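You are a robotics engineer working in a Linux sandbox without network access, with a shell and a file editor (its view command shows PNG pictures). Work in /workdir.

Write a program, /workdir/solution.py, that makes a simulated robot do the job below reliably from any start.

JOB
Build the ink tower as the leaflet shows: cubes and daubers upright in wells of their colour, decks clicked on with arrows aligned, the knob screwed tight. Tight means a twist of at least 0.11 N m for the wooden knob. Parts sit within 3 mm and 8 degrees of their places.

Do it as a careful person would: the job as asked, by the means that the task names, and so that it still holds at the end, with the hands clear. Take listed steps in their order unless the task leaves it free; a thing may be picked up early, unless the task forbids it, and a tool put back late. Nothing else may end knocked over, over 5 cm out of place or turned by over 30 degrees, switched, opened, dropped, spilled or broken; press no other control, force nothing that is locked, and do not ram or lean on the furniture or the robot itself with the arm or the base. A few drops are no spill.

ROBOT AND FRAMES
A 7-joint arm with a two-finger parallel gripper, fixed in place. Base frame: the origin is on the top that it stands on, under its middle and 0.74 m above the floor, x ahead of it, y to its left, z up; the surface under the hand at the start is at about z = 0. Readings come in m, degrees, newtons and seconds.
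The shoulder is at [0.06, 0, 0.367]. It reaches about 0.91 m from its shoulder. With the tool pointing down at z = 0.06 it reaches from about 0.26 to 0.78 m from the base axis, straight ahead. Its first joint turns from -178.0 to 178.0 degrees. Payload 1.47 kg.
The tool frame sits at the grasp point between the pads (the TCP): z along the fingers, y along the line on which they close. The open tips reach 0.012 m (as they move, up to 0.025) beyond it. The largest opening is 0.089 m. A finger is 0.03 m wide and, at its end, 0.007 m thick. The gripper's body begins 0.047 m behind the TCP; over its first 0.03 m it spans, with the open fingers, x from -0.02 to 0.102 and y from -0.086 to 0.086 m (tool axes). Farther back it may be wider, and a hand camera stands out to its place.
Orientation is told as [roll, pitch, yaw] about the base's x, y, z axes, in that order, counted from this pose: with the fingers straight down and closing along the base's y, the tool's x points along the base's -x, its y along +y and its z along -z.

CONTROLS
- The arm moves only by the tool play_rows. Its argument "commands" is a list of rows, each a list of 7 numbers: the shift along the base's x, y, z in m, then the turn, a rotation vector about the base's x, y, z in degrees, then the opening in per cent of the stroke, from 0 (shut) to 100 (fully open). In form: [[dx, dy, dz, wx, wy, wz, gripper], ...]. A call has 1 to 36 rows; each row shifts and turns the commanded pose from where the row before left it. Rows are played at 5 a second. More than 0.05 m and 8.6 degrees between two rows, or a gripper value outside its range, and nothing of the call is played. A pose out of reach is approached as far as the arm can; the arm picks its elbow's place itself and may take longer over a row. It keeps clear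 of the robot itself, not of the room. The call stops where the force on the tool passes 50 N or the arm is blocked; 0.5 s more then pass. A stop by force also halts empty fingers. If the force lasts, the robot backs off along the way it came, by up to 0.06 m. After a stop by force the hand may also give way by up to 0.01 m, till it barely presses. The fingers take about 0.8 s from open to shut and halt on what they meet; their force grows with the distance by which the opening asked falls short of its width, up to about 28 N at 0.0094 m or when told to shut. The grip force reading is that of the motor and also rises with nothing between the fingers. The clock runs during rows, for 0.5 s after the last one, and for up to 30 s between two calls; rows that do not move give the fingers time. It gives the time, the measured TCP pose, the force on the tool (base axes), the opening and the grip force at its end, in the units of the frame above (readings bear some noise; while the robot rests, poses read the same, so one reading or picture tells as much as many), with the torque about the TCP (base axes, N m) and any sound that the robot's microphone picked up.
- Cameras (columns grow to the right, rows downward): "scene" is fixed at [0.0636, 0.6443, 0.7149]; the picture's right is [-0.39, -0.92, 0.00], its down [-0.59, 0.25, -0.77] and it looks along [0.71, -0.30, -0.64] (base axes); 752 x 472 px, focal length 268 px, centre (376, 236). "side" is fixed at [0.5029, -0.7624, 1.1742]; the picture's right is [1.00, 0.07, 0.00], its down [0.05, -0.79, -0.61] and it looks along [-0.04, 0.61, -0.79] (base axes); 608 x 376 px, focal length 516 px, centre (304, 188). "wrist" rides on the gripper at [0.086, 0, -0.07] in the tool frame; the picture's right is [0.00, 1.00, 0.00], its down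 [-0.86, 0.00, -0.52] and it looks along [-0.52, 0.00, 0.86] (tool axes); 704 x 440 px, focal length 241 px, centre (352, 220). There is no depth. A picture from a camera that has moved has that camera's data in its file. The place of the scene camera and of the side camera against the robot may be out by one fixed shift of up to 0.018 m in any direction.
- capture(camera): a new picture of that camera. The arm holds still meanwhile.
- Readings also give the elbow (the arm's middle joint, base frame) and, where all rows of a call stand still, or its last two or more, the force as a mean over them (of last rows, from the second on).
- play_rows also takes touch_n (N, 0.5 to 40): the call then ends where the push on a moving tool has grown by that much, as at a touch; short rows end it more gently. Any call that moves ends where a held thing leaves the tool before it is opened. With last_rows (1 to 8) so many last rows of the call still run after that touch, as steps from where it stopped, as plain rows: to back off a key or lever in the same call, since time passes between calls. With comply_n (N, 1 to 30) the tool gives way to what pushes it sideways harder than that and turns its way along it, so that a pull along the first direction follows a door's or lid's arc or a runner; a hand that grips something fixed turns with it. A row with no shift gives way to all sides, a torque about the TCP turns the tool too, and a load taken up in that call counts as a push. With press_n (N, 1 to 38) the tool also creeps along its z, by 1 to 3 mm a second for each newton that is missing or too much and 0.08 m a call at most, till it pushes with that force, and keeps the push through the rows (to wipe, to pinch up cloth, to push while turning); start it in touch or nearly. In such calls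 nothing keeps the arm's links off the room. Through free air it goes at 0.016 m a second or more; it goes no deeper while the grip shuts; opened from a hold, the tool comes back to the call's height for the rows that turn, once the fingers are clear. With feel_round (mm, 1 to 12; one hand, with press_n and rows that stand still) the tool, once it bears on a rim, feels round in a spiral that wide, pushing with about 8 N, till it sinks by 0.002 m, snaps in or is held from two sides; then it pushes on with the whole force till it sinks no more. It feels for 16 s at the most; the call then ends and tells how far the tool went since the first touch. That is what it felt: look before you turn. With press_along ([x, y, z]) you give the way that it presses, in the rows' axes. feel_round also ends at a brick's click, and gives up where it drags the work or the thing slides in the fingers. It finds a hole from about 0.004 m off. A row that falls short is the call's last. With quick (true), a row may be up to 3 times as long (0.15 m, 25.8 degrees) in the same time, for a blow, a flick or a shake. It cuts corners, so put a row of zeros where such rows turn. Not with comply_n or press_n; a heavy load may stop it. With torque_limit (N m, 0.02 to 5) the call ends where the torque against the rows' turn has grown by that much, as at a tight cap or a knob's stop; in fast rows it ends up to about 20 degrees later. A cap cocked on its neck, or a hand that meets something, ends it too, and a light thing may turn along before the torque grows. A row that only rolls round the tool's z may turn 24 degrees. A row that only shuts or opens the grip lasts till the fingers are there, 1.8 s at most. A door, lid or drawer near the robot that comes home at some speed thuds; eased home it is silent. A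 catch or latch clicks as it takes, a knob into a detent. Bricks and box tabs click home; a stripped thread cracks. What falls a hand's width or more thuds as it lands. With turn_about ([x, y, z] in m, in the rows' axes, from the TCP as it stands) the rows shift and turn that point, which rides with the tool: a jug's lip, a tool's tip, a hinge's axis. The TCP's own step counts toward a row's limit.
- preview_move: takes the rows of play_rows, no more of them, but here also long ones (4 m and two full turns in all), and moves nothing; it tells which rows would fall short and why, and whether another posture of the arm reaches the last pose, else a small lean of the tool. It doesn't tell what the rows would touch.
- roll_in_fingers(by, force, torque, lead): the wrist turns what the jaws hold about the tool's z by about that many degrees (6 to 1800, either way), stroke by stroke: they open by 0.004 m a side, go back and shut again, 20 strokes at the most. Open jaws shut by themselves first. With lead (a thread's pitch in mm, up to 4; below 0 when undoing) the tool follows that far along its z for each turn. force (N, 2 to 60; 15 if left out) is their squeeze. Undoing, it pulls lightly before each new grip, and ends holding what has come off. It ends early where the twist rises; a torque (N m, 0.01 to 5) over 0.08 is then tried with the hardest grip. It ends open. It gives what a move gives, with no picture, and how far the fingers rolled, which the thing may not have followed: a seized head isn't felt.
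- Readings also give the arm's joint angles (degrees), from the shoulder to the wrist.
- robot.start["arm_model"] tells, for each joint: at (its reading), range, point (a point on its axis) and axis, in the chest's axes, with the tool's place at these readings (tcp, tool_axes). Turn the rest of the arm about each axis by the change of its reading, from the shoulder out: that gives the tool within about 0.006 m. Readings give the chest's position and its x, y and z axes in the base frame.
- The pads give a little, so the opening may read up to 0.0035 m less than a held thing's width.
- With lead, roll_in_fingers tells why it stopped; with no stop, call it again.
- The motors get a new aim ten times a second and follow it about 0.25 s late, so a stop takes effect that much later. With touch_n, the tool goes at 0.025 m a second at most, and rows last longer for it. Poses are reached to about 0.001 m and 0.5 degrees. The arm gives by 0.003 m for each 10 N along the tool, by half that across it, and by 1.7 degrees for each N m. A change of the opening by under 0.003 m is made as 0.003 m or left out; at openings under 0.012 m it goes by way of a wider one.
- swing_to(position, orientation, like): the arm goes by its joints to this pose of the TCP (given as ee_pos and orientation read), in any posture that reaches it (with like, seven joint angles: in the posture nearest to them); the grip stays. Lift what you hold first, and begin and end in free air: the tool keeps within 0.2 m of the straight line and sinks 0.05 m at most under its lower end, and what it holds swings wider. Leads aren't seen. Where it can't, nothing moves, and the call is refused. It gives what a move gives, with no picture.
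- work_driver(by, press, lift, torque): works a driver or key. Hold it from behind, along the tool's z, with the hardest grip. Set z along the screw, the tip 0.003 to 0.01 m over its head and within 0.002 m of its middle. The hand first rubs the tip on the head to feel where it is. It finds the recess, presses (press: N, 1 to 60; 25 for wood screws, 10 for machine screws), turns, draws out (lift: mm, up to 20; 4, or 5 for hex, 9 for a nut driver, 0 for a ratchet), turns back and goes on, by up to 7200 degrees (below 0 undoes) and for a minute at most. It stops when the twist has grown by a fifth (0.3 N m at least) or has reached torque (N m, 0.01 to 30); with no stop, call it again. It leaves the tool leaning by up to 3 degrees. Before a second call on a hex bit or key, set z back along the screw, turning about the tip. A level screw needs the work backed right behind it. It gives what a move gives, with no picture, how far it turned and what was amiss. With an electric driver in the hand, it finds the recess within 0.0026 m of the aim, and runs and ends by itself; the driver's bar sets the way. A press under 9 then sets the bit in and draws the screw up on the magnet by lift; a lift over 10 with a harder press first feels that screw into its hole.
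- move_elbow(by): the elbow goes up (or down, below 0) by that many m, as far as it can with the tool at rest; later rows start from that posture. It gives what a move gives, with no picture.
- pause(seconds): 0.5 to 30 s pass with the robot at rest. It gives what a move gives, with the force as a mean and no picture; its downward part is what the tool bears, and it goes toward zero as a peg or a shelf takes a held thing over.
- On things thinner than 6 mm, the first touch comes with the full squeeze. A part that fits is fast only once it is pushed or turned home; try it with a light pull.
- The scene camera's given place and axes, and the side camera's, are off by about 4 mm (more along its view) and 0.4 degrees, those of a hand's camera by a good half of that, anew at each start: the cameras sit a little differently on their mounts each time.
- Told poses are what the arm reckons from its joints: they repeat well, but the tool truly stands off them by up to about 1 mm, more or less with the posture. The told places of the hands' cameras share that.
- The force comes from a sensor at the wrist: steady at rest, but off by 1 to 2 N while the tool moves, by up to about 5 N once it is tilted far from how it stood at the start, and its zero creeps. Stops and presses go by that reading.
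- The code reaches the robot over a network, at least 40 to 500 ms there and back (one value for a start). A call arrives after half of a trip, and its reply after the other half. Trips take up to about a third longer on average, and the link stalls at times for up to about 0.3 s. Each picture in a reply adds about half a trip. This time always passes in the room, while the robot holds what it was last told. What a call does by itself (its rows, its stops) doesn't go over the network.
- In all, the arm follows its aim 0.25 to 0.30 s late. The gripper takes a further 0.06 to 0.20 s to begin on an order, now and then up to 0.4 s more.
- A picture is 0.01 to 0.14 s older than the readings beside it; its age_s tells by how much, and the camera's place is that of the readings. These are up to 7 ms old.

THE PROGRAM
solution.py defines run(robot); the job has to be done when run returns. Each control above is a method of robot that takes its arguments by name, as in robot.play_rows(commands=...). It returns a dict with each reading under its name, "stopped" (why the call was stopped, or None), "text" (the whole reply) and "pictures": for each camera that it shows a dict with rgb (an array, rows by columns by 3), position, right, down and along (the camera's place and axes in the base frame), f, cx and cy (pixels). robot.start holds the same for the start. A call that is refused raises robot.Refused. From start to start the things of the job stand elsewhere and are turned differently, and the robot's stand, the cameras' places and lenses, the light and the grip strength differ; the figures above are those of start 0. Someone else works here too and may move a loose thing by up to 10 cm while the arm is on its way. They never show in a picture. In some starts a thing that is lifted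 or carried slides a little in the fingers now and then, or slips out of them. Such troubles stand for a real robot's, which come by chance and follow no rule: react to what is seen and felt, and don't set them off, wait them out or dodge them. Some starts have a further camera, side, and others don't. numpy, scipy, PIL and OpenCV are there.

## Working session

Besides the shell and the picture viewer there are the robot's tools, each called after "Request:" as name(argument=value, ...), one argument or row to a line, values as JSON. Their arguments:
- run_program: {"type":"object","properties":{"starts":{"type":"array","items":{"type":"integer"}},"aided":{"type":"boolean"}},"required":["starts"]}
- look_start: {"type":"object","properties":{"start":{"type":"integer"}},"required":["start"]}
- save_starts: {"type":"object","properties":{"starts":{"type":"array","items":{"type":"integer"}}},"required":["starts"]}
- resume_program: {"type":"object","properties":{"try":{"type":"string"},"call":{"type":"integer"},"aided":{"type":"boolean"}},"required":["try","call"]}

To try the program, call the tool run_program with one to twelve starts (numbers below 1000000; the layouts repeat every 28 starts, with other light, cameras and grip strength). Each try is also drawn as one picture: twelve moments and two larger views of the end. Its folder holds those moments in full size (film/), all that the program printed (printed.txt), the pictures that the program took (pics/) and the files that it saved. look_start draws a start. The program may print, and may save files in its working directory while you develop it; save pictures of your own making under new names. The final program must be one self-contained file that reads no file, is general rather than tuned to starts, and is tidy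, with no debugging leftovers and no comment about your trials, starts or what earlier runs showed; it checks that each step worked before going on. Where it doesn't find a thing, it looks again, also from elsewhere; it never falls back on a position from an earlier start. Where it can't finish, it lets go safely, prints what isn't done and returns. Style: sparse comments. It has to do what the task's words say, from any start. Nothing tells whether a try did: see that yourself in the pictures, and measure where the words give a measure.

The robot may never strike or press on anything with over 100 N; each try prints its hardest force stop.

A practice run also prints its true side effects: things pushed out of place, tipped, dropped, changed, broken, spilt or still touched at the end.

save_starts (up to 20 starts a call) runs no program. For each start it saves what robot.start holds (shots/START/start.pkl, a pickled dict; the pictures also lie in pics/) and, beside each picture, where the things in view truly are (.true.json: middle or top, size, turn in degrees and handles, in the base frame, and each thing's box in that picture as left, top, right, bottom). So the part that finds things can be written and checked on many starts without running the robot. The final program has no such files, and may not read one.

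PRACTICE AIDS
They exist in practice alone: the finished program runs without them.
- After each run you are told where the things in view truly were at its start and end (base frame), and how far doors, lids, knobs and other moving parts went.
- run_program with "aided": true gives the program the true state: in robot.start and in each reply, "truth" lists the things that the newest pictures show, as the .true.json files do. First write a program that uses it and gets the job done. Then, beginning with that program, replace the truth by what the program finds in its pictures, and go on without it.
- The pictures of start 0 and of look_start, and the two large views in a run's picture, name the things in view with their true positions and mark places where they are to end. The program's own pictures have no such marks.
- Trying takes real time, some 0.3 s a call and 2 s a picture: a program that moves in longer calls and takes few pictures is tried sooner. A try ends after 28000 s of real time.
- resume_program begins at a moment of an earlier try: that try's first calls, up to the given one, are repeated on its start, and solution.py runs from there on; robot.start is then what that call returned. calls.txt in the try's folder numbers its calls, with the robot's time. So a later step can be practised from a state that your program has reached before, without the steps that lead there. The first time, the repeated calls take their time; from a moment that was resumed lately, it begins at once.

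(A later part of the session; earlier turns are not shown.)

```bash
cd /workdir; cat src/a_head.py src/b_arm.py src/f_motion.py
```

```text
"""Builds the ink tower: cubes, decks, daubers and knob, in the leaflet's order.

Parts are found by matching solid models to the pictures, the hand camera is calibrated
on the tower base, and each step is checked by touch and by sight. Lengths are in metres.
"""
import copy
from collections import namedtuple

import cv2
import numpy as np
from scipy.spatial import ConvexHull
from scipy.spatial.transform import Rotation

MM = 0.001
UP = np.array([0.0, 0.0, 1.0])


class Trouble(Exception):
    """A step did not work out."""


class HemmedIn(Trouble):
    """The hand cannot get at a part."""


# ---------------------------------------------------------------- poses

def turn(axis, degrees):
    """Rotation matrices about x (0), y (1) or z (2)."""
    a = np.radians(degrees)
    i, j = (axis + 1) % 3, (axis + 2) % 3
    rot = np.zeros(np.shape(a) + (3, 3))
    rot[..., axis, axis] = 1
    rot[..., i, i] = rot[..., j, j] = np.cos(a)
    rot[..., j, i] = np.sin(a)
    rot[..., i, j] = -np.sin(a)
    return rot


def pose(position=(0, 0, 0), rot=np.eye(3)):
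    t = np.eye(4)
    t[:3, :3], t[:3, 3] = rot, position
    return t


def inverse(t):
    return pose(-t[:3, :3].T @ t[:3, 3], t[:3, :3].T)


def apply(t, points):
    return np.asarray(points) @ t[:3, :3].T + t[:3, 3]


def shifted(t, shift):
    return pose(t[:3, 3] + shift, t[:3, :3])


def twist(v):
    """The pose of a shift and a rotation vector."""
    return pose(v[:3], Rotation.from_rotvec(v[3:]).as_matrix())


def align(a, b):
    """The least rotations that take unit vectors a to b."""
    axis = np.cross(a, b)
    angle = np.arctan2(norm(axis), (a * b).sum(-1))
    return Rotation.from_rotvec(axis * (angle / (norm(axis) + 1e-12))[..., None]).as_matrix()


def arc(cosine):
    return np.degrees(np.arccos(np.clip(cosine, -1, 1)))


def heading(v):
    return np.degrees(np.arctan2(v[1], v[0]))


def wrap(degrees, period=360):
    return (degrees + period / 2) % period - period / 2


def norm(v):
    return np.linalg.norm(v, axis=-1)


# ---------------------------------------------------------------- arm and hand

DOWN = np.diag([-1.0, 1.0, -1.0])
SHOULDER = np.array([0.06, 0.0, 0.367])
UPPER_ARM = np.array([0.0525, 0.0, 0.293])
FOREARM = np.array([-0.0775, 0.0, 0.3425])
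WRIST = np.array([-0.076, 0.0, 0.2468])
FLANGE = np.diag([-1.0, -1.0, 1.0])
JOINT_MIN = np.array([-175, -116, -175, -3, -175, -95, -175])
JOINT_MAX = np.array([175, 118, 175, 181, 175, 178, 175])
STROKE = 0.0889
CAMERA_MOUNT = pose((0.0856, 0, -0.0701), turn(1, -31.1) @ turn(2, 90))


def tool_pose(position, yaw, tilt=0.0):
    """Fingers down, leaning by tilt about the line on which they close."""
    return pose(position, turn(2, yaw) @ turn(1, tilt) @ DOWN)


def tip_reach(opening):
    return np.sqrt(0.055 ** 2 - (opening / 2 - 0.009) ** 2) - 0.030


def hand_spheres(opening):
    """Rows of x, y, z, radius in the tool frame."""
    tip, half = tip_reach(opening), opening / 2
    balls = [(0, 0, -0.06, 0.02), (0, 0, -0.085, 0.028), (0, 0, -0.145, 0.04),
             (0.07, 0, -0.11, 0.013), (0.05, 0, -0.135, 0.013)]
    for s in (-1, 1):
        balls += [(0, s * 0.035, -0.062, 0.02), (0, s * 0.027, -0.088, 0.028),
                  (0, s * 0.01, -0.115, 0.038), (-0.035, s * 0.015, -0.1, 0.02),
                  (-0.035, s * 0.015, -0.125, 0.02), (0.09, s * 0.008, -0.08, 0.022),
                  (0, s * (half + 0.026), tip - 0.068, 0.016)]
        for x in (-0.008, 0.008):
            balls += [(x, s * (half + 0.011), tip - 0.046, 0.01)]
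        for x in (-0.012, -0.004, 0.004, 0.012):
            balls += [(x, s * (half + r), tip - z, r) for z, r in
                      ((0.0035, 0.0035), (0.01, 0.0035), (0.019, 0.005), (0.028, 0.005))]
    return np.array(balls)


def arm_frames(q):
    """For postures in rows: the links' spheres, and the tool's rotations and places."""
    r3 = turn(2, q[:, 0]) @ turn(1, q[:, 1]) @ turn(2, q[:, 2])
    r4 = r3 @ turn(1, q[:, 3])
    r6 = r4 @ turn(2, q[:, 4]) @ turn(1, q[:, 5])
    elbow = SHOULDER + r3 @ UPPER_ARM
    wrist = elbow + r4 @ FOREARM
    links = [SHOULDER + r3 @ (0, 0, z) for z in (0.08, 0.16, 0.24)] + [elbow]
    links += [elbow + r4 @ (-0.0775, 0, z) for z in (0.06, 0.13, 0.2, 0.27)] + [wrist]
    links += [wrist + r6 @ (-0.076, 0, z) for z in (-0.01, 0.055)]
    return np.stack(links, 1), r6 @ turn(2, q[:, 6]) @ FLANGE, wrist + r6 @ WRIST


LINK_RADII = np.array([0.06, 0.055, 0.055, 0.07, 0.05, 0.045, 0.045, 0.045, 0.055, 0.05, 0.045])


def postures(tool, q7=np.arange(-174.0, 175.0, 1.5)):
    """Joint angles that reach a tool pose with the wrist not flipped, for these values of the last joint."""
    r6 = tool[:3, :3] @ FLANGE @ turn(2, -q7)
    back = SHOULDER - tool[:3, 3] + r6 @ WRIST
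    upper, fore = norm(UPPER_ARM), norm(FOREARM)
    bend = (norm(back) ** 2 - upper ** 2 - fore ** 2) / (2 * upper * fore)
    straight = heading(UPPER_ARM[[2, 0]]) - heading(FOREARM[[2, 0]])
    q4 = straight + np.degrees(np.arccos(np.clip(bend, -1, 1)))
    v4 = -(turn(1, -q4) @ UPPER_ARM + FOREARM)
    v6 = np.einsum('nji,nj->ni', r6, back)
    sine = -v6[:, 1] / v4[:, 0]
    cosine = np.sqrt(np.clip(1 - sine ** 2, 0, 1))
    q5 = np.degrees(np.arctan2(sine, cosine))
    q6 = wrap(np.degrees(np.arctan2(v4[:, 0] * cosine, v4[:, 2]) - np.arctan2(v6[:, 0], v6[:, 2])))
    r3 = r6 @ turn(1, -q6) @ turn(2, -q5) @ turn(1, -q4)
    found = []
    for s in (1, -1):
        q1 = np.degrees(np.arctan2(s * r3[:, 1, 2], s * r3[:, 0, 2]))
        q2 = s * np.degrees(np.arccos(np.clip(r3[:, 2, 2], -1, 1)))
        q3 = np.degrees(np.arctan2(s * r3[:, 2, 1], -s * r3[:, 2, 0]))
        found.append(np.c_[q1, q2, q3, q4, q5, q6, q7][(abs(bend) < 1) & (abs(sine) < 1)])
    q = np.vstack(found)
    return q[((q > JOINT_MIN + 2) & (q < JOINT_MAX - 2)).all(1)]


def box_distance(points, low, high):
    d = np.maximum(np.subtract(low, points), np.subtract(points, high))
    return norm(np.maximum(d, 0)) + np.minimum(d.max(-1), 0)


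def stand_distance(points):
    """Distance from the robot's own plate, foot and column."""
    plate = box_distance(points, (-0.22, -0.128, 0.066), (0.136, 0.222, 0.1))
    foot = np.hypot(np.maximum(norm(points[..., :2]) - 0.115, 0), np.maximum(points[..., 2] - 0.07, 0))
    column = box_distance(points, (0.06, 0, 0.1), SHOULDER) - 0.06
    return np.minimum(np.minimum(plate, foot), column)


def self_clearance(links, rot, tcp):
    """Clearance of postures from the robot itself."""
    head = np.array([(0, 0, -0.13), (0.09, 0, -0.08), (0, 0, -0.06)])
    hand = tcp[:, None] + np.einsum('nij,kj->nki', rot, head)
    outer = np.concatenate([links[:, 6:], hand], 1)
    radii = np.r_[LINK_RADII[6:], 0.045, 0.025, 0.03]
    stand = (stand_distance(outer) - radii).min(1)
    upper = norm(outer[:, 1:, None] - links[:, None, :3]) - radii[1:, None] - LINK_RADII[:3]
    fore = norm(hand[:, :, None] - links[:, None, 5:8]) - radii[-3:, None] - LINK_RADII[5:8]
    mast = (norm(links[..., :2] - (-0.14, 0.15)) - 0.035 - LINK_RADII).min(1)
    behind = (links[..., 0] - LINK_RADII + 0.23).min(1)
    return np.min([stand, upper.min((1, 2)), fore.min((1, 2)), mast, behind], 0)


# ---------------------------------------------------------------- planning

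# A way to stand at a part: the tool's pose there, the pose it comes from, and the posture for that.
Stance = namedtuple('Stance', 'cost tool hover posture')
EASY = 220
EASY_SEAT = 175
LEAN_COST = 4
TILTS = np.arange(-55.0, 56.0)


def cheapest(stances):
    return sorted(filter(None, stances), key=lambda s: s.cost)


def best_posture(tool, like, pull=0.1):
    """The cost of the most natural posture for a tool pose, and that posture."""
    last_joint = np.arange(-174.0, 175.0, 1.5)
    for fine in (False, True):
        q = postures(tool, last_joint)
        if not len(q):
            return np.inf, None
        # With the upper arm upright, joints 1 and 3 trade angles too fast for the coarse steps.
        shoulder = 1 if fine else np.clip(abs(q[:, 1]) / 25, 0.02, 1)
        clearance = self_clearance(*arm_frames(q))
        cost = shoulder * (abs(q[:, 2]) + 0.5 * abs(wrap(q[:, 0] - heading(tool[:3, 3] - SHOULDER)))) + 0.3 * abs(q[:, 4])
        cost += 4 * np.maximum(q[:, 3] - 172, 0) + 4 * np.maximum(48 - q[:, 3], 0) + np.maximum(abs(q[:, 6]) - 155, 0)
        cost += 3 * np.maximum(-20 - q[:, 5], 0)
        cost += np.where(clearance < 0.008, np.inf, 3000 * np.maximum(0.03 - clearance, 0))
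        change = abs(q - like)
        k = (cost + pull * (change.sum(1) - (1 - shoulder) * change[:, [0, 2]].sum(1))).argmin()
        last_joint = q[k, 6] + np.linspace(-1.5, 1.5, 121)
    return cost[k], q[k]


def best_stroke(tool, way, like):
    """The cost of coming straight in to a tool pose, and postures along the way."""
    costs, chain = [], [like]
    for share, pull in ((1, 0.1), (0.5, 1.5), (0, 1.5)):
        cost, q = best_posture(shifted(tool, way * share), chain[-1], pull)
        if cost == np.inf or (share < 1 and abs(q - chain[-1])[4:].max() > 60):
            return np.inf, None
        costs.append(cost + 25 * max(q[3] - 176, 0))
        chain.append(q)
    return (np.mean(costs) + max(costs)) / 2 + 0.08 * abs(chain[1] - like).sum(), np.array(chain[1:])


def pose_of(q):
    _, rot, tcp = arm_frames(q[None])
    return pose(tcp[0], rot[0])


def above(point, height, yaw, tilt=0.0, reach=(0.3, 0.6)):
    """A tool pose over a point, drawn into the ring that the arm reaches with ease."""
    out = (point - SHOULDER) * (1, 1, 0)
    return tool_pose(SHOULDER * (1, 1, 0) + out * np.clip(norm(out), *reach) / norm(out) + UP * height, yaw, tilt)


def attitude(tool):
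    """The yaw and tilt of a tool pose."""
    yaw = heading(tool[:3, 1]) - 90
    along = turn(2, -yaw) @ tool[:3, 2]
    return yaw, np.degrees(np.arctan2(-along[0], -along[2]))


def spheres_at(links_rot_tcp, balls):
    _, rot, tcp = links_rot_tcp
    return tcp[:, None] + np.einsum('nij,kj->nki', rot, balls[:, :3])


def girth(part, grasp):
    """A part's width between the fingers."""
    return np.ptp(part.core() @ grasp[1, :3])


def spread_for(part, grasp):
    """The opening with which the fingers go round a part."""
    return girth(part, grasp) + 0.014


def squared(part, grasp):
    """A part's pose in the tool frame once the jaws have squared it."""
    centre, rot = part.core().mean(0), grasp[:3, :3]
    rot = align(rot @ part.facing(rot[1], not part.is_deck), np.eye(3)[1]) @ rot
    return pose(apply(grasp, centre) * (1, 0, 1), rot) @ pose(-centre)


def grips(part, t):
    """Tool poses that take an upright part at pose t from straight above."""
    height = part.kind.tips + tip_reach(part.kind.width)
    return [t @ tool_pose(UP * height, yaw) for yaw in range(0, 360, 90 if part.kind.repeat else 30)]


def ways_down(part, grasp, offsets=np.zeros((1, 3))):
    """For offsets of a held part in the fingers, and all TILTS: the cost of resting it on the table so."""
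    up = (turn(1, TILTS) @ DOWN)[:, 2]
    own = up @ grasp[:3, :3]
    face, balls = part.upper_face(own), hand_spheres(girth(part, grasp))
    off = arc((own * face).sum(1))
    hand = (up @ balls[:, :3].T - balls[:, 3] - 0.005 * (balls[:, 3] > 0.008)).min(1)
    gap = hand - (up @ apply(grasp, part.model.hull).T).min(1) - offsets @ up.T
    cost = LEAN_COST * arc(face[:, 2]) + 8 * off + 0.6 * abs(TILTS) + 20000 * np.maximum(0.004 - gap, 0)
    return np.where((off < 13) & (gap > 0.001), cost, np.inf)


def holds(part, yaw, tilt):
    """Tool poses in one attitude whose pads hold a part as it lies: the best costs, one pose and its shifts."""
    tool = tool_pose(apply(part.pose, part.core().mean(0)), yaw, tilt)
    found = inverse(tool) @ part.pose
    grasp = squared(part, found)
    skew, width = arc(found[1, :3] @ grasp[1, :3]), girth(part, grasp)
    balls = hand_spheres(width)
    lowest = (apply(tool, balls[:, :3])[:, 2] - balls[:, 3])[balls[:, 3] < 0.008].min()
    shifts = np.array([(x, 0, z) for x in np.arange(-0.021, 0.022, 0.003) for z in np.arange(-0.012, 0.019, 0.003)])
    shifts = (shifts - UP * tip_reach(width)) @ tool[:3, :3].T
    shifts[:, 2] = np.maximum(shifts[:, 2], 0.003 - lowest)
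    offsets = -shifts @ tool[:3, :3]
    x, _, z = np.moveaxis(apply(grasp, part.patch()) + offsets[:, None], -1, 0)
    covered = ((abs(x) < 0.014) & (abs(z - tip_reach(width) + 0.015) < 0.014)).mean(1)
    cost = 350 * np.maximum(0.55 - covered, 0) + 1500 * abs(offsets[:, 0]) + 2.5 * skew + 0.9 * abs(tilt) + 120 * abs(grasp[1, 2])
    cost += ways_down(part, grasp, offsets).min(1) + np.where((covered < 0.2) | (skew > 32), np.inf, 0)
    best = np.argsort(cost)[:min(30, np.isfinite(cost).sum())]
    return cost[best], tool, shifts[best]


def following(tool, part, before):
    """A grip that was planned for a part's former pose, moved along with the part."""
    yaw = wrap(yaw_of(part.pose) - yaw_of(before), part.kind.repeat or 1e-9)
    return pose(part.middle(), turn(2, yaw)) @ shifted(tool, -apply(before, part.model.centre))


def load_of(part, grasp):
    balls = part.spheres()
    return np.c_[apply(grasp, balls[:, :3]), balls[:, 3]]


class Planner:
    """Finds stances and ways that keep clear of the things in a scene."""

    def __init__(self, scene):
        self.scene = scene
        self.reset()

    def reset(self):
        self.failed, self.finger_room = [], 0.001

    def crowding(self, tool, balls, *skip, shifts=np.zeros(3)):
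        """The cost of having the hand there, or at each of some shifts; inf if it would touch something."""
        points, radii = apply(tool, balls[:, :3]) + shifts[..., None, :], balls[:, 3]
        body = radii > 0.008
        gap, lifted = (self.scene.distance(points + UP * z, *skip) - radii for z in (0, 0.005))
        gap = np.where(body, np.minimum(gap, points[..., 2] - radii), gap)
        stand = (stand_distance(points) - radii).min(-1)
        tight = (1 - np.where(body, gap / 0.018, lifted / 0.007)).max(-1)
        touches = (gap < np.where(body, 0.003, self.finger_room)).any(-1) | (stand < 0.018)
        return np.where(touches, np.inf, 250 * np.maximum(tight, 0) ** 2 + 6000 * np.maximum(0.032 - stand, 0))

    def stance(self, part, tool, grasp, like, seat=False):
        """The best way in to a tool pose that takes, leaves or seats a part; None if there is none."""
        opening = part.kind.width + 0.008 if seat else spread_for(part, grasp)
        balls = np.vstack([hand_spheres(opening), hand_spheres(girth(part, squared(part, grasp)))])
        loaded = balls if seat else np.vstack([balls, load_of(part, grasp)])
        tight = self.crowding(tool, balls, part)
        if tight == np.inf or not len(postures(tool)):
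            return None
        habit = 150 * sum(abs(tool - t).max() < 0.02 for t in self.failed)
        out = (tool[:3, 3] - SHOULDER) * (1, 1, 0)
        sideways = (out - tool[:3, 1] * (out @ tool[:3, 1])) / norm(out) * np.sign(0.45 - norm(out))
        ways = [UP * 0.09, UP * 0.085 + sideways * 0.03, UP * 0.06 + sideways * 0.06]
        if abs(tool[2, 2]) < 0.99:
            ways.append(-tool[:3, 2] * 0.09)
        best = None
        for k, way in enumerate(ways[:1] if seat else ways):
            on_way = max(self.crowding(shifted(tool, way * 0.12), balls, part),
                         self.crowding(tool, loaded, part, shifts=np.outer((0.3, 0.5, 0.75, 1), way)).max())
            effort, chain = best_stroke(tool, way, like) if on_way < np.inf else (np.inf, None)
            if chain is None:
                continue
            links = arm_frames(chain)[0]
            if norm(links[0] - links[-1]).max() > 0.2 or (self.scene.distance(links, part) - LINK_RADII).min() < 0.015:
                continue
            cost = float(max(tight, on_way)) + effort + habit + 20 * (k > 0)
            if best is None or cost < best.cost:
                best = Stance(cost, tool, shifted(tool, way), chain[0])
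            if on_way <= tight + 20 and effort < 60:
                break
        return best

    def picks(self, part, t, like):
        """Stances that take an upright part at pose t from straight above, the best first."""
        return cheapest(self.stance(part, tool, inverse(tool) @ t, like) for tool in grips(part, t))

    def all_picks(self, part, like):
        """Stances that take a part in any grip, the best first; the more upright it can then be set down, the better."""
        options = [holds(part, yaw_of(part.pose) + yaw, sign * tilt) for yaw in range(0, 360, 15)
                   for tilt in (0, 15, 25, 33, 40, 47, 54) for sign in (1, -1)[:1 + (tilt > 0)]]
        found = []
        for cost, tool, shifts in sorted((o for o in options if len(o[0])), key=lambda o: o[0][0]):
            if len(found) >= 4 and found[3].cost < cost[0] + 120:
                break
            balls = hand_spheres(spread_for(part, inverse(tool) @ part.pose))
            if part.is_deck:
                points = apply(inverse(part.pose), apply(tool, balls[:, :3]) + shifts[:, None])
                cost = np.where((part.model.distance(points) - balls[:, 3]).min(1) > 0.002, cost, np.inf)
            total = cost + self.crowding(tool, balls, part, shifts=shifts)
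            k = total.argmin()
            tool = shifted(tool, shifts[k])
            stance = self.stance(part, tool, inverse(tool) @ part.pose, like) if total[k] < np.inf else None
            found = cheapest(found + [stance and stance._replace(cost=stance.cost + cost[k])])
        return found

    def seats(self, part, like, grasp=None):
        """Stances that put a part into its place, the best first; a deck's grasp leaves only one."""
        t = self.scene.tower.pose @ pose(part.place)
        tools = [t @ inverse(grasp)] if part.is_deck and grasp is not None else grips(part, t)
        found = filter(None, (self.stance(part, tool, inverse(tool) @ t, like, seat=True) for tool in tools))
        return cheapest(s._replace(cost=s.cost + 400 * (s.tool[:2, 0] @ (t - self.scene.tower.pose)[:2, 3])
                                   + (part.kind is KNOB) * max(s.posture[6] - 30, 0)) for s in found)

    def hardest_seat(self, shift=np.zeros(3), enough=np.inf):
        """The cost of the hardest place that is still to be filled, if the tower were shifted."""
        hardest, like = 0.0, best_posture(above(self.scene.tower.pose[:3, 3], 0.2, 180), np.zeros(7))[1]
        for part in self.scene.loose:
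            scene = self.scene.at_turn_of(part)
            scene.tower.pose, scene.loose = shifted(scene.tower.pose, shift), []
            hardest = max(hardest, min((s.cost for s in Planner(scene).seats(part, like)), default=np.inf))
            if hardest >= enough:
                break
        return hardest

    def slides_freely(self, shift):
        """Whether the tower can be shifted just above the table."""
        tower = self.scene.tower
        rim = apply(tower.pose, tower.spheres()[:, :3])
        points = rim + np.linspace(0, 1, 16)[:, None, None] * shift
        gap = np.minimum(self.scene.distance(points, tower), stand_distance(points)).min(1)
        return (gap > min(gap[0] - 0.001, 0.012)).all()

    def tower_shifts(self, wanted, away_from=SHOULDER):
        """Free shifts, the best first, that take the tower from a point to where no place costs more than wanted."""
        tower, tried = self.scene.tower, []
        spots = self.scene.table_spots(0.01)
        shifts = (spots - tower.pose[:3, 3]) * (1, 1, 0)
        out, apart = (norm((spots - point)[:, :2]) for point in (SHOULDER, away_from))
        order = np.argsort(norm(shifts) - 0.5 * self.scene.distance(spots, tower))
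        for shift in shifts[order][((out > 0.28) & (out < 0.58) & (apart > 0.18) & (abs(norm(shifts) - 0.12) < 0.105))[order]]:
            if len(tried) < 20 and all(norm(shift - other) > 0.025 for other in tried) and self.slides_freely(shift):
                tried.append(shift)
                if self.hardest_seat(shift, wanted) < wanted:
                    yield shift

    def passable(self, a, b, balls, held, widening, floor):
        """Whether the arm can go by its joints from one posture to another, its clearances widening from the ends."""
        frames = arm_frames(np.linspace(a, b, int(abs(b - a).max() / 3) + 4))
        points = spheres_at(frames, balls)
        things = np.minimum((self.scene.distance(points, held) - balls[:, 3]).min(1),
                            (self.scene.distance(frames[0], held) - LINK_RADII).min(1))
        itself = np.minimum((stand_distance(points) - balls[:, 3]).min(1), self_clearance(*frames))
        height = (points[..., 2] - balls[:, 3]).min(1)
        gone, left = (norm(points - points[k]).max(1) for k in (0, -1))
        return all((gap > np.minimum(np.minimum(gap[0] + slope * gone, gap[-1] + slope * left), wanted) - 0.004).all()
                   for gap, slope, wanted in ((things, widening, 0.028), (itself, 0, 0.03), (height, 0.1, floor)))

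    def raised(self, q, by, ease, balls, held):
        """A higher posture, drawn by ease (0 to 1) towards an upright tool at a handy reach; None if there is none."""
        tool = pose_of(q)
        yaw, tilt = attitude(tool)
        tool = above(tool[:3, 3], min(tool[2, 3] + by, 0.4), yaw, tilt * (1 - ease), (0.14 + 0.2 * ease, 0.86 - 0.36 * ease))
        effort, posture = best_posture(tool, q, 0.6)
        return posture if effort < np.inf and self.crowding(tool, balls, held) < np.inf else None

    def route(self, start, goal, balls, held):
        """A clear chain of postures to a goal, with few and low stops; None if there is none."""
        stops = [self.raised(q, by, ease, balls, held) for by, ease in ((0.05, 0.45), (0.06, 0), (0.1, 0.65), (0.17, 0.9), (0.25, 1))
                 for q in (start, goal)]
        for margins in ((0.1, 0.085), (0.02, 0.085), (0.02, 0.06)):
            chains, unreached = [[start]], [q for q in stops if q is not None]
            for chain in chains:
                if self.passable(chain[-1], goal, balls, held, *margins):
                    return chain[1:] + [goal]
                clear = [self.passable(chain[-1], q, balls, held, *margins) for q in unreached]
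                chains += [chain + [q] for q, ok in zip(unreached, clear) if ok]
                unreached = [q for q, ok in zip(unreached, clear) if not ok]
        return None


# ---------------------------------------------------------------- the robot

class Arm:
    """The robot's readings, its moves and what it holds."""

    def __init__(self, robot, planner):
        self.robot, self.planner = robot, planner
        self.opening = STROKE
        self.held = self.grasp = None
        self.correction, self.offsets = np.eye(4), []
        self.read(robot.start)
        self.aim = self.tool

    def read(self, reply):
        self.reply, self.width, self.q = reply, reply['width'], np.array(reply['joint angles'])
        self.tool = pose(reply['ee_pos'], Rotation.from_euler('xyz', reply['orientation'], degrees=True).as_matrix() @ DOWN)
        if reply['stopped']:
            self.aim = self.tool
        if self.held:
            part = self.held
            part.pose = part.last_seen = self.tool @ self.grasp
            if self.width < 0.008 or 'left the tool' in (reply['stopped'] or ''):
                self.held = None
                part.lose()
                raise Trouble(f'the {part.name} slipped out of the fingers')

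    def spheres(self):
        balls = hand_spheres(np.clip(self.width, 0.01, STROKE))
        return np.vstack([balls, load_of(self.held, self.grasp)]) if self.held else balls

    def rows(self, goal, step):
        shift = goal[:3, 3] - self.aim[:3, 3]
        roll = Rotation.from_matrix(goal[:3, :3] @ self.aim[:3, :3].T).as_rotvec(degrees=True)
        count = int(np.clip(np.ceil(max(norm(shift) / step, norm(roll) / 8)), 1, 34))
        return [np.r_[shift / count, roll / count, min(100 * self.opening / STROKE, 100)].tolist()] * count

    def play(self, rows, **options):
        self.read(self.robot.play_rows(commands=rows, **options))
        LOG('      play', self.tool[:3, 3] * 1000, (self.tool - self.aim)[:3, 3] * 1000, self.width, self.reply['ft_force'], options or '', (self.reply['stopped'] or '')[:70], self.reply.get('heard', ''))  #D

    def move(self, goal, step=0.025, slack=0.003):
        """Go straight to a pose and settle there."""
        for _ in range(2):
            rows, self.aim = self.rows(goal, step), goal
            self.play(rows + self.rows(goal, 1) * 2)
            if norm((self.tool - goal)[:3, 3]) < slack:
                return
            self.aim = self.tool
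            if self.reply['stopped']:
                break
        raise Trouble('the arm fell short of its aim')

    def feel(self, shift, step, force):
        """Shift the tool till it meets this force; tells whether it did."""
        start, goal = self.aim, shifted(self.aim, shift)
        rows, self.aim = self.rows(goal, step), goal
        self.play(rows, touch_n=force)
        if self.reply['stopped']:
            self.aim = shifted(start, shift * ((self.tool - start)[:3, 3] @ shift) / (shift @ shift))
        return bool(self.reply['stopped'])

    def press(self, force, count=5, roll=0.0, **options):
        """Push along the fingers for some rows, then ease off; tells what was heard."""
        self.aim = self.aim @ pose(rot=turn(2, roll))
        row = np.r_[0, 0, 0, self.aim[:3, 2] * roll / count, 0].tolist()
        self.play([row] * count, press_n=force, **options)
        heard = self.reply.get('heard', '')
        self.play([[0] * 7] * 3, press_n=1.5)
        self.aim = self.aim @ pose((0, 0, (inverse(self.aim) @ self.tool)[2, 3]))
        return heard

    def set_fingers(self, opening):
        self.opening = opening
        self.play(self.rows(self.aim, 1))

    def reaches(self, goal):
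        return 'fall short' not in self.robot.preview_move(commands=self.rows(goal, 0.02))['text']

    def swing(self, goal):
        """Go by the joints to a posture, in pieces that stay near their straight lines."""
        for _ in range(6):
            path = np.linspace(self.q, goal, 21)
            tcp = arm_frames(path)[2]
            stops = [k for k in range(20, 2, -1) if (k == 20 or k < 17 and abs(path[k, 5]) > 10)
                     and norm(tcp[:k + 1] - np.linspace(tcp[0], tcp[k], k + 1)).max() < 0.16
                     and tcp[:k + 1, 2].min() > tcp[[0, k], 2].min() - 0.035]
            reached = next((k for k in stops[::2] if self.swing_to(path[k])), None)
            if reached in (None, 20):
                break
        return reached == 20

    def swing_to(self, q):
        tool = pose_of(q)
        angles = Rotation.from_matrix(tool[:3, :3] @ DOWN).as_euler('xyz', degrees=True)
        try:
            reply = self.robot.swing_to(position=tool[:3, 3].tolist(), orientation=angles.tolist(), like=q.tolist())
        except self.robot.Refused:
            LOG('      REFUSED', self.q.round(), q.round())  #D
            return False
        self.aim = tool
        LOG('      swing', tool[:3, 3] * 1000, np.round(attitude(tool)), q.round(), 'dq %.0f' % abs(reply['joint angles'] - q).max(), reply['time'], (reply['stopped'] or '')[:90], reply.get('heard', ''))  #D
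        self.read(reply)
        if reply['stopped']:
            raise Trouble('the arm was stopped on its way')
        return True

    def trace(self, goal):
        """Take the tool by straight steps along the way that the joints would take to a posture."""
        for q in np.linspace(self.q, goal, int(abs(goal - self.q).max() / 20) + 2)[1:]:
            self.move(pose_of(q), slack=0.01)

    def travel(self, goal):
        """Go to a posture; tells whether there was a clear way."""
        chain = self.planner.route(self.q, goal, self.spheres(), self.held)
        for q in chain or []:
            if not self.swing(q):
                self.trace(q)
        return chain is not None

    def look(self):
        """A picture; its camera's place, less its steady offset, also tells where the tool has settled."""
        picture = self.robot.capture(camera='wrist')['pictures']['wrist']
        axes = Rotation.from_matrix(np.c_[picture['right'], picture['down'], picture['along']]).as_matrix()
        tool = pose(picture['position'], axes) @ inverse(CAMERA_MOUNT)
        self.offsets.append((tool - self.tool)[:3, 3])
        self.tool = shifted(tool, -np.mean(self.offsets, 0))
        return View(picture, self.tool, self.correction, np.clip(self.width, 0.002, STROKE))
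```

View /workdir/runs/029_start274/film.png

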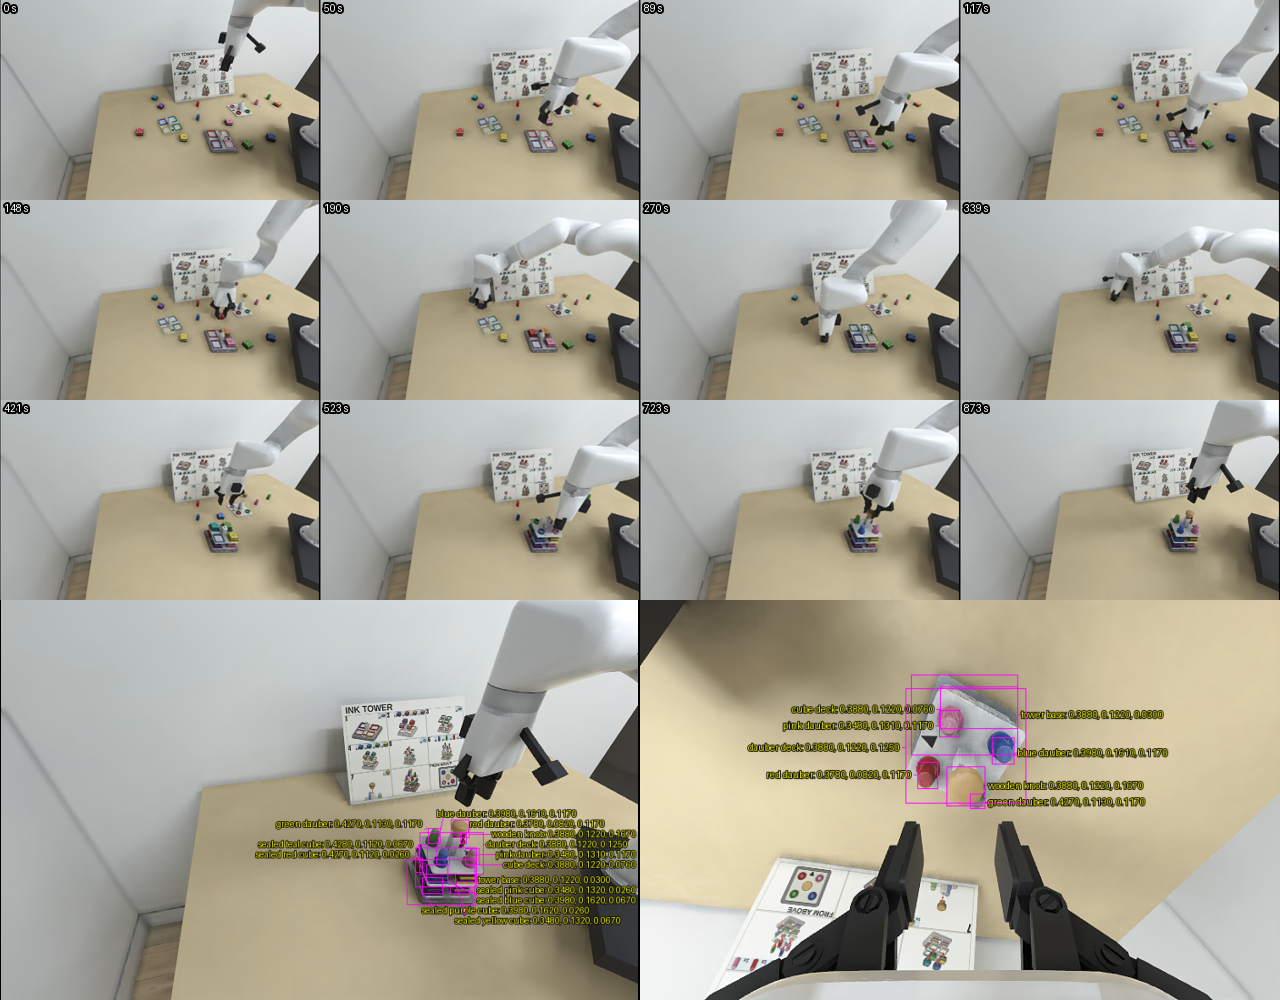

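```bash
cd /workdir; cat src/g_job.py | sed -n 1,420p
```

```text
# ---------------------------------------------------------------- the job

TIGHT = 0.22  # N m, twice the least that counts as tight


class Builder:
    """Finds the parts and puts them together."""

    def __init__(self, robot):
        self.scene = Scene()
        self.planner = Planner(self.scene)
        self.arm = Arm(robot, self.planner)
        self.clarity = self.placed = self.site = None
        self.upset, self.redone = False, []

    # ---- looking

    def view_from(self, point, height, yaw, opening=0.0):
        """A picture from over a point, from higher up if need be; None if the arm can't get there."""
        arm = self.arm
        if arm.width < opening - 0.005:
            arm.set_fingers(opening)
        for z in np.arange(height, 0.42, 0.03):
            tool = above(point, z, yaw, reach=[np.interp(z, (0.08, 0.2), ends) for ends in ((0.24, 0.3), (0.72, 0.6))])
            effort, posture = best_posture(tool, arm.q)
            if effort < 150 and self.planner.crowding(shifted(tool, -UP * 0.012), arm.spheres(), arm.held) < 1 \
                    and arm.travel(posture):
                return arm.look()
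        return None

    def quarters(self, point):
        """Four yaws round the compass, from the side to which the wrist is turned."""
        return heading(point - SHOULDER) + np.array([48, 136, 224, 312])[::1 if self.arm.q[6] > 0 else -1]

    def survey(self):
        arm, scene = self.arm, self.scene
        views = [View(arm.robot.start['pictures']['wrist'], arm.tool)]
        arm.move(shifted(arm.tool, UP * max(0.36 - arm.tool[2, 3], 0)))
        point = above(arm.tool[:3, 3], 0, 0, reach=(0.33, 0.38))[:3, 3]
        views += filter(None, [self.view_from(point, 0.36, yaw) for yaw in self.quarters(point)])
        scene.backdrop = [(backdrop_model(), find_leaflet(views))]
        scene.find(scene.missing(), views)
        LOG('survey', scene.backdrop[0][1][:2, 3], heading(scene.backdrop[0][1][:, 0]), [p.name for p in scene.missing()])  #D

    def calibrate(self):
        """Measure the hand camera's offset on the tower base."""
        arm, scene, tower = self.arm, self.scene, self.scene.tower
        self.search(tower)
        views = []
        for yaw, height in zip(self.quarters(tower.pose[:3, 3]), (0.2, 0.11, 0.17, 0.11)):
            view = self.view_from(tower.pose[:3, 3], height, yaw)
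            if view is None:
                continue
            before = tower.pose
            if not scene.confirm(tower, view, 0.02) or (views and norm(tower.pose[:3, 3] - before[:3, 3]) > 0.015):
                tower.pose = None
                scene.find([tower], [view])
                raise Trouble('the tower base is not where it was seen')
            views.append(view)
        if len(views) < 3:
            raise Trouble('the tower base cannot be seen from enough sides')
        arm.correction, tower.pose = calibrate(views, tower.model, tower.pose)
        shares = [view.fit(tower.model, tower.pose, (0.5, 0.5, 0.5, 0, 0, 0.2), reaches=(1.5,))[1] for view in views]
        LOG('calibrated', arm.correction[:3, 3] * 1000, tower.pose[:2, 3] * 1000, np.array(shares))  #D
        if min(shares) < 0.45:
            raise Trouble('the views of the tower base disagree')
        for part in scene.loose:
            if part.pose is not None:
                scene.confirm(part, max(views, key=lambda v: v.sees(part.model, part.pose)), 0.015)
        scene.find(scene.missing(), views)

    def outlooks(self, part):
        """Points, heights and yaws from which to search for a part."""
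        scene = self.scene
        known = [p.last_seen[:3, 3] for p in [scene.tower] + scene.loose if p.last_seen is not None]
        chosen = [self.arm.tool[:3, 3] if part.last_seen is None else part.last_seen[:3, 3]]
        known += [np.r_[xy, 0] for xy in scene.table]
        for _ in range(min(len(known), 5)):
            chosen.append(max(known, key=lambda p: min(norm((p - c)[:2]) for c in chosen)))
        for point in chosen[part.last_seen is None:]:
            for yaw in self.quarters(point)[[0, 2, 3] if point is not chosen[0] else slice(None)]:
                yield point, 0.22, yaw

    def search(self, part):
        """Look round till a part is found, standing or tumbled."""
        if part.pose is not None:
            return
        scene, views, tried = self.scene, [], []
        for point, height, yaw in self.outlooks(part):
            view = self.view_from(point, height, yaw)
            if view is None:
                continue
            views = views[-1:] + [view]
            scene.find(scene.missing(), views)
            LOG('   search', part.name, [p.name for p in scene.missing()])  #D
            if part.pose is None and part is not scene.tower and len(tried) < 6:
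                scene.update(view, point, self.arm.held)
                spot = scene.glimpse(part, view, tried)
                if spot is not None and part.pose is None:
                    tried.append(spot)
                    self.examine(part, spot)
            if part.pose is not None:
                return
        raise Trouble(f'the {part.name} is nowhere to be seen')

    def examine(self, part, point):
        """Look closely from all sides at a part that may lie in any way near a point."""
        scene, views = self.scene, []
        part.lose()
        for yaw in self.quarters(point):
            view = self.view_from(point - turn(2, yaw)[:, 0] * 0.04, point[2] + 0.04 + 1.2 * part.model.radius, yaw, STROKE)
            if view is not None and view.inside(view.project(point)[0], 15):
                scene.update(view, point)
                views.append(view)
        if len(views) > 1:
            if scene.tower.pose is not None and norm((scene.tower.middle() - point)[:2]) < 0.13:
                self.measure_tower(max(views, key=lambda v: v.sees(scene.tower.model, scene.tower.pose)))
            scene.find_tumbled(part, views, point)

    def measure_tower(self, view):
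        """Refine the tower's pose; False if it doesn't show where it was."""
        scene, tower = self.scene, self.scene.tower
        others = scene.occluders(tower)
        t, share = view.fit(tower.model, tower.pose, (2, 2, 0.7, 0, 0, 2), others)
        if share < 0.6:
            guess = view.match(tower.model, [tower.pose @ pose(rot=turn(2, a)) for a in (0, -4, 4)], 0.015, others)[1]
            t, share = max((t, share), view.fit(tower.model, guess, (3, 3, 0.7, 0, 0, 3), others), key=lambda fit: fit[1])
        LOG('   tower', (t[:3, 3] - tower.pose[:3, 3]) * 1000, 'z %.2f yaw %.2f share %.2f' % (t[2, 3] * 1000, wrap(heading(t[:, 0]) - heading(tower.pose[:, 0])), share))  #D
        if share < (0.45 if norm((t - tower.pose)[:2, 3]) < 0.003 else 0.55):
            score, t = view.match(tower.model, [tower.pose], 0.015, others)
            LOG('   tower match', score, (t[:3, 3] - tower.pose[:3, 3]) * 1000)  #D
            return (score or 0) > 0.7 and norm((t - tower.pose)[:2, 3]) < 0.003
        tower.pose = tower.last_seen = shifted(t, UP * (np.clip(t[2, 3], -0.002, 0.002) - t[2, 3]))
        return True

    def locate_tower(self, view, *riders):
        """Measure the tower and tell so, or else find where it has been moved to."""
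        tower = self.scene.tower
        if self.measure_tower(view):
            return True
        for part in (tower, *riders):
            part.pose = None
        self.scene.find([tower], [view])
        self.search(tower)
        return False

    # ---- choosing

    def direct_picks(self, part, t):
        """Upright grips after which a part can go straight into the tower."""
        picks = self.planner.picks(part, t, self.arm.q)
        if not part.is_deck:
            return picks
        pairs = [(pick, self.planner.seats(part, self.arm.q, inverse(pick.tool) @ t)) for pick in picks]
        return cheapest(pick._replace(cost=pick.cost + seats[0].cost / 2) for pick, seats in pairs if seats)

    def choose_pick(self, part, aside):
        """The stance in which to take a part, and whether it then has to be set down and taken anew."""
        direct = [] if part.tumbled or aside else self.direct_picks(part, part.pose)
        if direct and direct[0].cost < EASY:
            return direct[0], False
        for pick in self.planner.all_picks(part, self.arm.q)[:8]:
            if direct and direct[0].cost < pick.cost + 60:
                break
            grasp = squared(part, inverse(pick.tool) @ part.pose)
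            if self.planner.route(self.arm.q, pick.posture, hand_spheres(self.widest_opening(part, pick)), None) \
                    and (part is self.scene.tower or self.resting_place(part, grasp, pick.posture)):
                return pick, True
        if not direct:
            raise HemmedIn(f'there is no way to take the {part.name}')
        return direct[0], False

    def free_spots(self, part):
        """Some places on the table with room for a part, the best first."""
        spots = self.scene.table_spots(0.02)
        room = np.minimum(self.scene.distance(spots, part), self.scene.distance(spots, part, *self.scene.loose) - 0.02)
        room -= norm(part.model.high[:2])
        cost = 0.1 * norm(spots - part.middle()) + np.maximum(abs(norm((spots - SHOULDER)[:, :2]) - 0.45) - 0.12, 0)
        order = np.argsort(cost - np.minimum(room, 0.08 if part.tumbled else 0.06))
        chosen = []
        for spot in spots[order][room[order] > 0.008]:
            if len(chosen) < 8 and all(norm(spot - other) > 0.05 for other in chosen):
                chosen.append(spot)
        return chosen

    def resting_place(self, part, grasp, like):
        """A stance that sets a held part down, as upright as can be, where it is easy to take anew."""
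        cost = ways_down(part, grasp)[0]
        if cost.min() == np.inf:
            return None
        balls = np.vstack([hand_spheres(girth(part, grasp)), load_of(part, grasp)])
        for spot in self.free_spots(part):
            found = []
            for yaw in range(0, 360, 30):
                tool = tool_pose((0, 0, 0), yaw, TILTS[cost.argmin()])
                points = apply(tool @ grasp, part.model.hull)
                tool = shifted(tool, (spot - points.mean(0)) * (1, 1, 0) - UP * points[:, 2].min())
                found.append(self.planner.stance(part, tool, grasp, like))
            for stance in cheapest(found)[:3]:
                if self.planner.route(like, stance.posture, balls, part) and self.easy_to_take(part, stance.tool @ grasp):
                    return stance
        return None

    def easy_to_take(self, part, t):
        """Whether a part let go at this pose could be taken upright, or else be turned further up."""
        before, part.pose = part.pose, part.settled(t)
        lean = arc(part.pose[2, 2])
        picks = self.planner.all_picks(part, self.arm.q) if lean > 45 else self.direct_picks(part, part.pose)
        part.pose = before
        return bool(picks) and picks[0].cost < (LEAN_COST * lean if lean > 45 else EASY)

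    # ---- handling

    def go_to(self, stance):
        self.planner.failed.append(stance.tool)
        if not self.arm.travel(stance.posture):
            raise Trouble('there is no clear way')
        self.planner.failed.pop()

    def widest_opening(self, part, stance):
        """An opening that has room over a part and hides little of it."""
        spread = spread_for(part, inverse(stance.tool) @ part.pose)
        return next((w for w in (spread + 0.025, spread + 0.012) if self.planner.crowding(stance.hover, hand_spheres(w)) < 40), spread)

    def pick(self, part, to_move=False):
        """Take a part up; tells whether it has to be set down and taken anew."""
        arm, scene = self.arm, self.scene
        stance, aside = self.choose_pick(part, to_move)
        for _ in range(4):
            LOG('   pick', part.name, 'cost %.0f' % stance.cost, np.round(attitude(stance.tool)), (stance.hover - stance.tool)[:3, 3] * 1000, 'aside' if aside else '')  #D
            opening = self.widest_opening(part, stance)
            if arm.width > opening + 0.004:
                arm.set_fingers(opening)
            self.go_to(stance)
            if arm.width < opening - 0.004:
                arm.set_fingers(opening)
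            view, before = arm.look(), part.pose
            if scene.confirm(part, view) is False:
                part.pose = None
            scene.update(view, before[:3, 3], part)
            if part.pose is None:
                raise Trouble(f'the {part.name} is not where it was seen')
            tool = following(stance.tool, part, before)
            LOG('   seen', (part.pose - before)[:3, 3] * 1000)  #D
            fresh = self.planner.stance(part, tool, inverse(tool) @ part.pose, arm.q)
            if fresh and abs(tool - stance.tool)[:3, 3].max() < 0.015 and abs(tool - stance.tool).max() < 0.3 \
                    and fresh.cost < stance.cost + 100:
                break
            stance, aside = self.choose_pick(part, to_move)
        else:
            raise Trouble(f'the {part.name} does not keep still')
        self.grip(part, tool, fresh.hover)
        if not aside:
            self.measure_grasp()
        if part is not scene.tower:
            self.lift((fresh.hover - tool)[:3, 3])
        return aside

    def grip(self, part, tool, hover):
        arm, found = self.arm, inverse(tool) @ part.pose
        arm.opening = spread_for(part, found)
        arm.move(shifted(tool, (hover - tool)[:3, 3] * 0.8))
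        if not arm.reaches(tool):
            self.planner.failed.append(tool)
            raise Trouble(f'the arm cannot get at the {part.name} this way')
        arm.feel((tool - arm.aim)[:3, 3], 0.006, 7)
        grasp = squared(part, pose(apply(inverse(arm.tool), part.pose[:3, 3]), found[:3, :3]))
        if norm((arm.tool - tool)[:3, 3]) < 0.003:
            arm.set_fingers(0)
        least = 0.55 * girth(part, grasp) if part.tumbled else girth(part, grasp) - 0.0025
        if not least < arm.width < girth(part, found) + 0.003:
            self.planner.failed.append(tool)
            if part is not self.scene.tower:
                part.lose()
            raise Trouble(f'the fingers did not get a proper hold of the {part.name}')
        if arm.width > girth(part, grasp) + 0.004:
            part.tumbled = True
        arm.held, arm.grasp = part, grasp
        arm.read(arm.reply)

    def lift(self, way):
        """Lift the held part, unless it has got stuck, or even gone home."""
        arm, part = self.arm, self.arm.held
        if arm.reply['ft_force'][2] > 4:
            arm.press(1.5)
        goal, home = shifted(arm.aim, way), self.scene.at_home(part)
        if arm.feel(way * 0.012 / norm(way), 0.0015, 6):
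            self.let_go(way)
            self.placed = part if home else None
            part.lose()
            raise Trouble(f'the {part.name} sticks where it lies')
        arm.move(goal)

    def fit_in_hand(self, view, drop, spread):
        """The held part's pose in the tool frame, sought this far down, and the share of its edges that show."""
        arm = self.arm
        t, share = view.fit(arm.held.model, shifted(arm.tool @ arm.grasp, -UP * drop), spread,
                            self.scene.occluders(arm.held), turn(2, attitude(arm.tool)[0]), (3, 2, 1.5))
        return inverse(arm.tool) @ t, share

    def measure_grasp(self):
        """See just where the gripped part, still on the table, sits between the fingers."""
        arm = self.arm
        grasp, self.clarity = self.fit_in_hand(arm.look(), 0, (2, 0.3, 0, 0, 0, 0.3 if arm.held.kind.repeat else 0))
        LOG('   gripped', (grasp - arm.grasp)[:3, 3] * 1000, 'share %.2f' % self.clarity)  #D
        arm.grasp = grasp

    def follow_slide(self, view):
        """Allow for it if the held part has slid down in the fingers."""
        arm, part = self.arm, self.arm.held
        lowered = [shifted(part.pose, -UP * drop) for drop in np.arange(0, 0.031, 0.003)]
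        scores = [view.match(part.model, [t], 0, self.scene.occluders(part))[0] or 0 for t in lowered]
        if max(scores) > max(scores[:2]) + 0.12:
            arm.grasp = inverse(arm.tool) @ lowered[np.argmax(scores)]
            raise Trouble(f'the {part.name} has slid too far in the fingers')
        fits = [self.fit_in_hand(view, drop, (0.2, 0.2, 1.5, 0, 0, 0)) for drop in (0, 0.003, 0.006, 0.009)]
        grasp, share = max(fits, key=lambda fit: fit[1])
        LOG('   in hand', (grasp - arm.grasp)[:3, 3] * 1000, 'share %.2f' % share, arm.width)  #D
        if (grasp - arm.grasp)[2, 3] > 0.0018 and share > max(0.25, 0.6 * self.clarity):
            arm.grasp[2, 3] = grasp[2, 3]
            arm.read(arm.reply)
            LOG('   SLID')  #D

    def let_go(self, way, gap=0.008):
        arm = self.arm
        arm.held = None
        arm.set_fingers(arm.width + gap)
        arm.move(shifted(arm.aim, way))

    def set_down(self):
        """Put the held part on the table, where it is easy to take."""
        arm, part = self.arm, self.arm.held
        for _ in range(3):
            stance = self.resting_place(part, arm.grasp, arm.q)
            if stance is None:
                raise Trouble(f'there is no room to set the {part.name} down')
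            LOG('   set down', stance.tool[:3, 3], np.round(attitude(stance.tool)), 'lean %.0f' % arc((stance.tool @ arm.grasp)[2, 2]))  #D
            self.go_to(stance)
            self.scene.update(arm.look(), stance.tool[:3, 3], part)
            balls = np.vstack([hand_spheres(arm.width + 0.014), load_of(part, arm.grasp)])
            if self.planner.crowding(stance.tool, balls, part) < np.inf:
                break
        else:
            raise Trouble(f'there is no room to set the {part.name} down')
        way = (stance.hover - stance.tool)[:3, 3]
        arm.feel((stance.tool - arm.aim)[:3, 3] - UP * 0.004, 0.003, 3)
        LOG('   rested', (arm.tool - stance.tool)[:3, 3] * 1000)  #D
        if arm.tool[2, 3] > stance.tool[2, 3] + 0.025:
            raise Trouble(f'the {part.name} met something above the table')
        self.let_go(way, 0.014)
        part.pose = part.last_seen = part.settled(part.pose)
        if part.tumbled:
            self.examine(part, part.middle())

    def approach(self, part):
        """Bring the held part over its place and measure the tower; tells how the tool is to be turned."""
        arm, tower = self.arm, self.scene.tower
        for _ in range(3):
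            seats = self.planner.seats(part, arm.q, arm.grasp)
            if not seats:
                raise Trouble(f'there is no way to bring the {part.name} to its place')
            LOG('   seat cost %.0f' % seats[0].cost)  #D
            planned, hover = tower.pose, seats[0].hover
            # A deck would hide the tower from straight above.
            view = part.is_deck and self.view_from(apply(hover, (-0.06, 0, 0)), hover[2, 3], attitude(hover)[0])
            if not view:
                self.go_to(seats[0])
                view = arm.look()
            self.follow_slide(view)
            if self.locate_tower(view):
                if part.is_deck or part.kind is KNOB:
                    self.check_level(part, view)
                return (tower.pose @ inverse(planned) @ seats[0].tool)[:3, :3]
        raise Trouble('the tower cannot be measured')

    def check_level(self, cover, view):
        """Before a deck or the knob goes on: a part under it that has left its well is due again."""
        scene, k = self.scene, self.scene.parts.index(cover)
        for part in scene.parts[k - len(CORNERS):k]:
            if part not in self.redone and scene.shows_empty_well(part, view):
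                self.redone.append(part)
                self.placed = None
                scene.take_out(part)
                part.lose()
                raise Trouble(f'the {part.name} has left its well')

    def insert(self, part):
        """Bring the held part into its place."""
        arm, tower = self.arm, self.scene.tower

        def seat(height=0.0):
            return pose(apply(tower.pose, part.place + UP * height) - rot @ arm.grasp[:3, 3], rot)

        for attempt in range(3):
            rot = self.approach(part)
            arm.move(seat(part.kind.depth + 0.065))
            if arm.feel(-UP * 0.056, 0.005, 5):
                raise Trouble(f'the {part.name} met something on its way down')
            view = arm.look()
            self.follow_slide(view)
            if part.is_deck or self.measure_tower(view) or attempt:
                if self.lower(part, seat(), attempt == 2):
                    return
            self.lift(UP * (seat(0.08) - arm.aim)[2, 3])
        raise Trouble(f'the {part.name} does not go into its place')

    def lower(self, part, seat, grope):
        """Lower the held part from just over its place; tells whether it went in."""
        arm, depth = self.arm, part.kind.depth

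        def to_go():
            return arm.tool[2, 3] - seat[2, 3]

        for height in (0.003, 0.002):
            error = (seat - arm.tool)[:3, 3]
            if norm(error[:2]) > 0.0003:
                arm.move(pose(arm.aim[:3, 3] + error + UP * (depth + height), seat[:3, :3]))
        LOG('   aligned', (arm.tool - seat)[:3, 3] * 1000)  #D
        if not arm.feel(-UP * (to_go() + 0.005), 0.002, 4):
            return False
```

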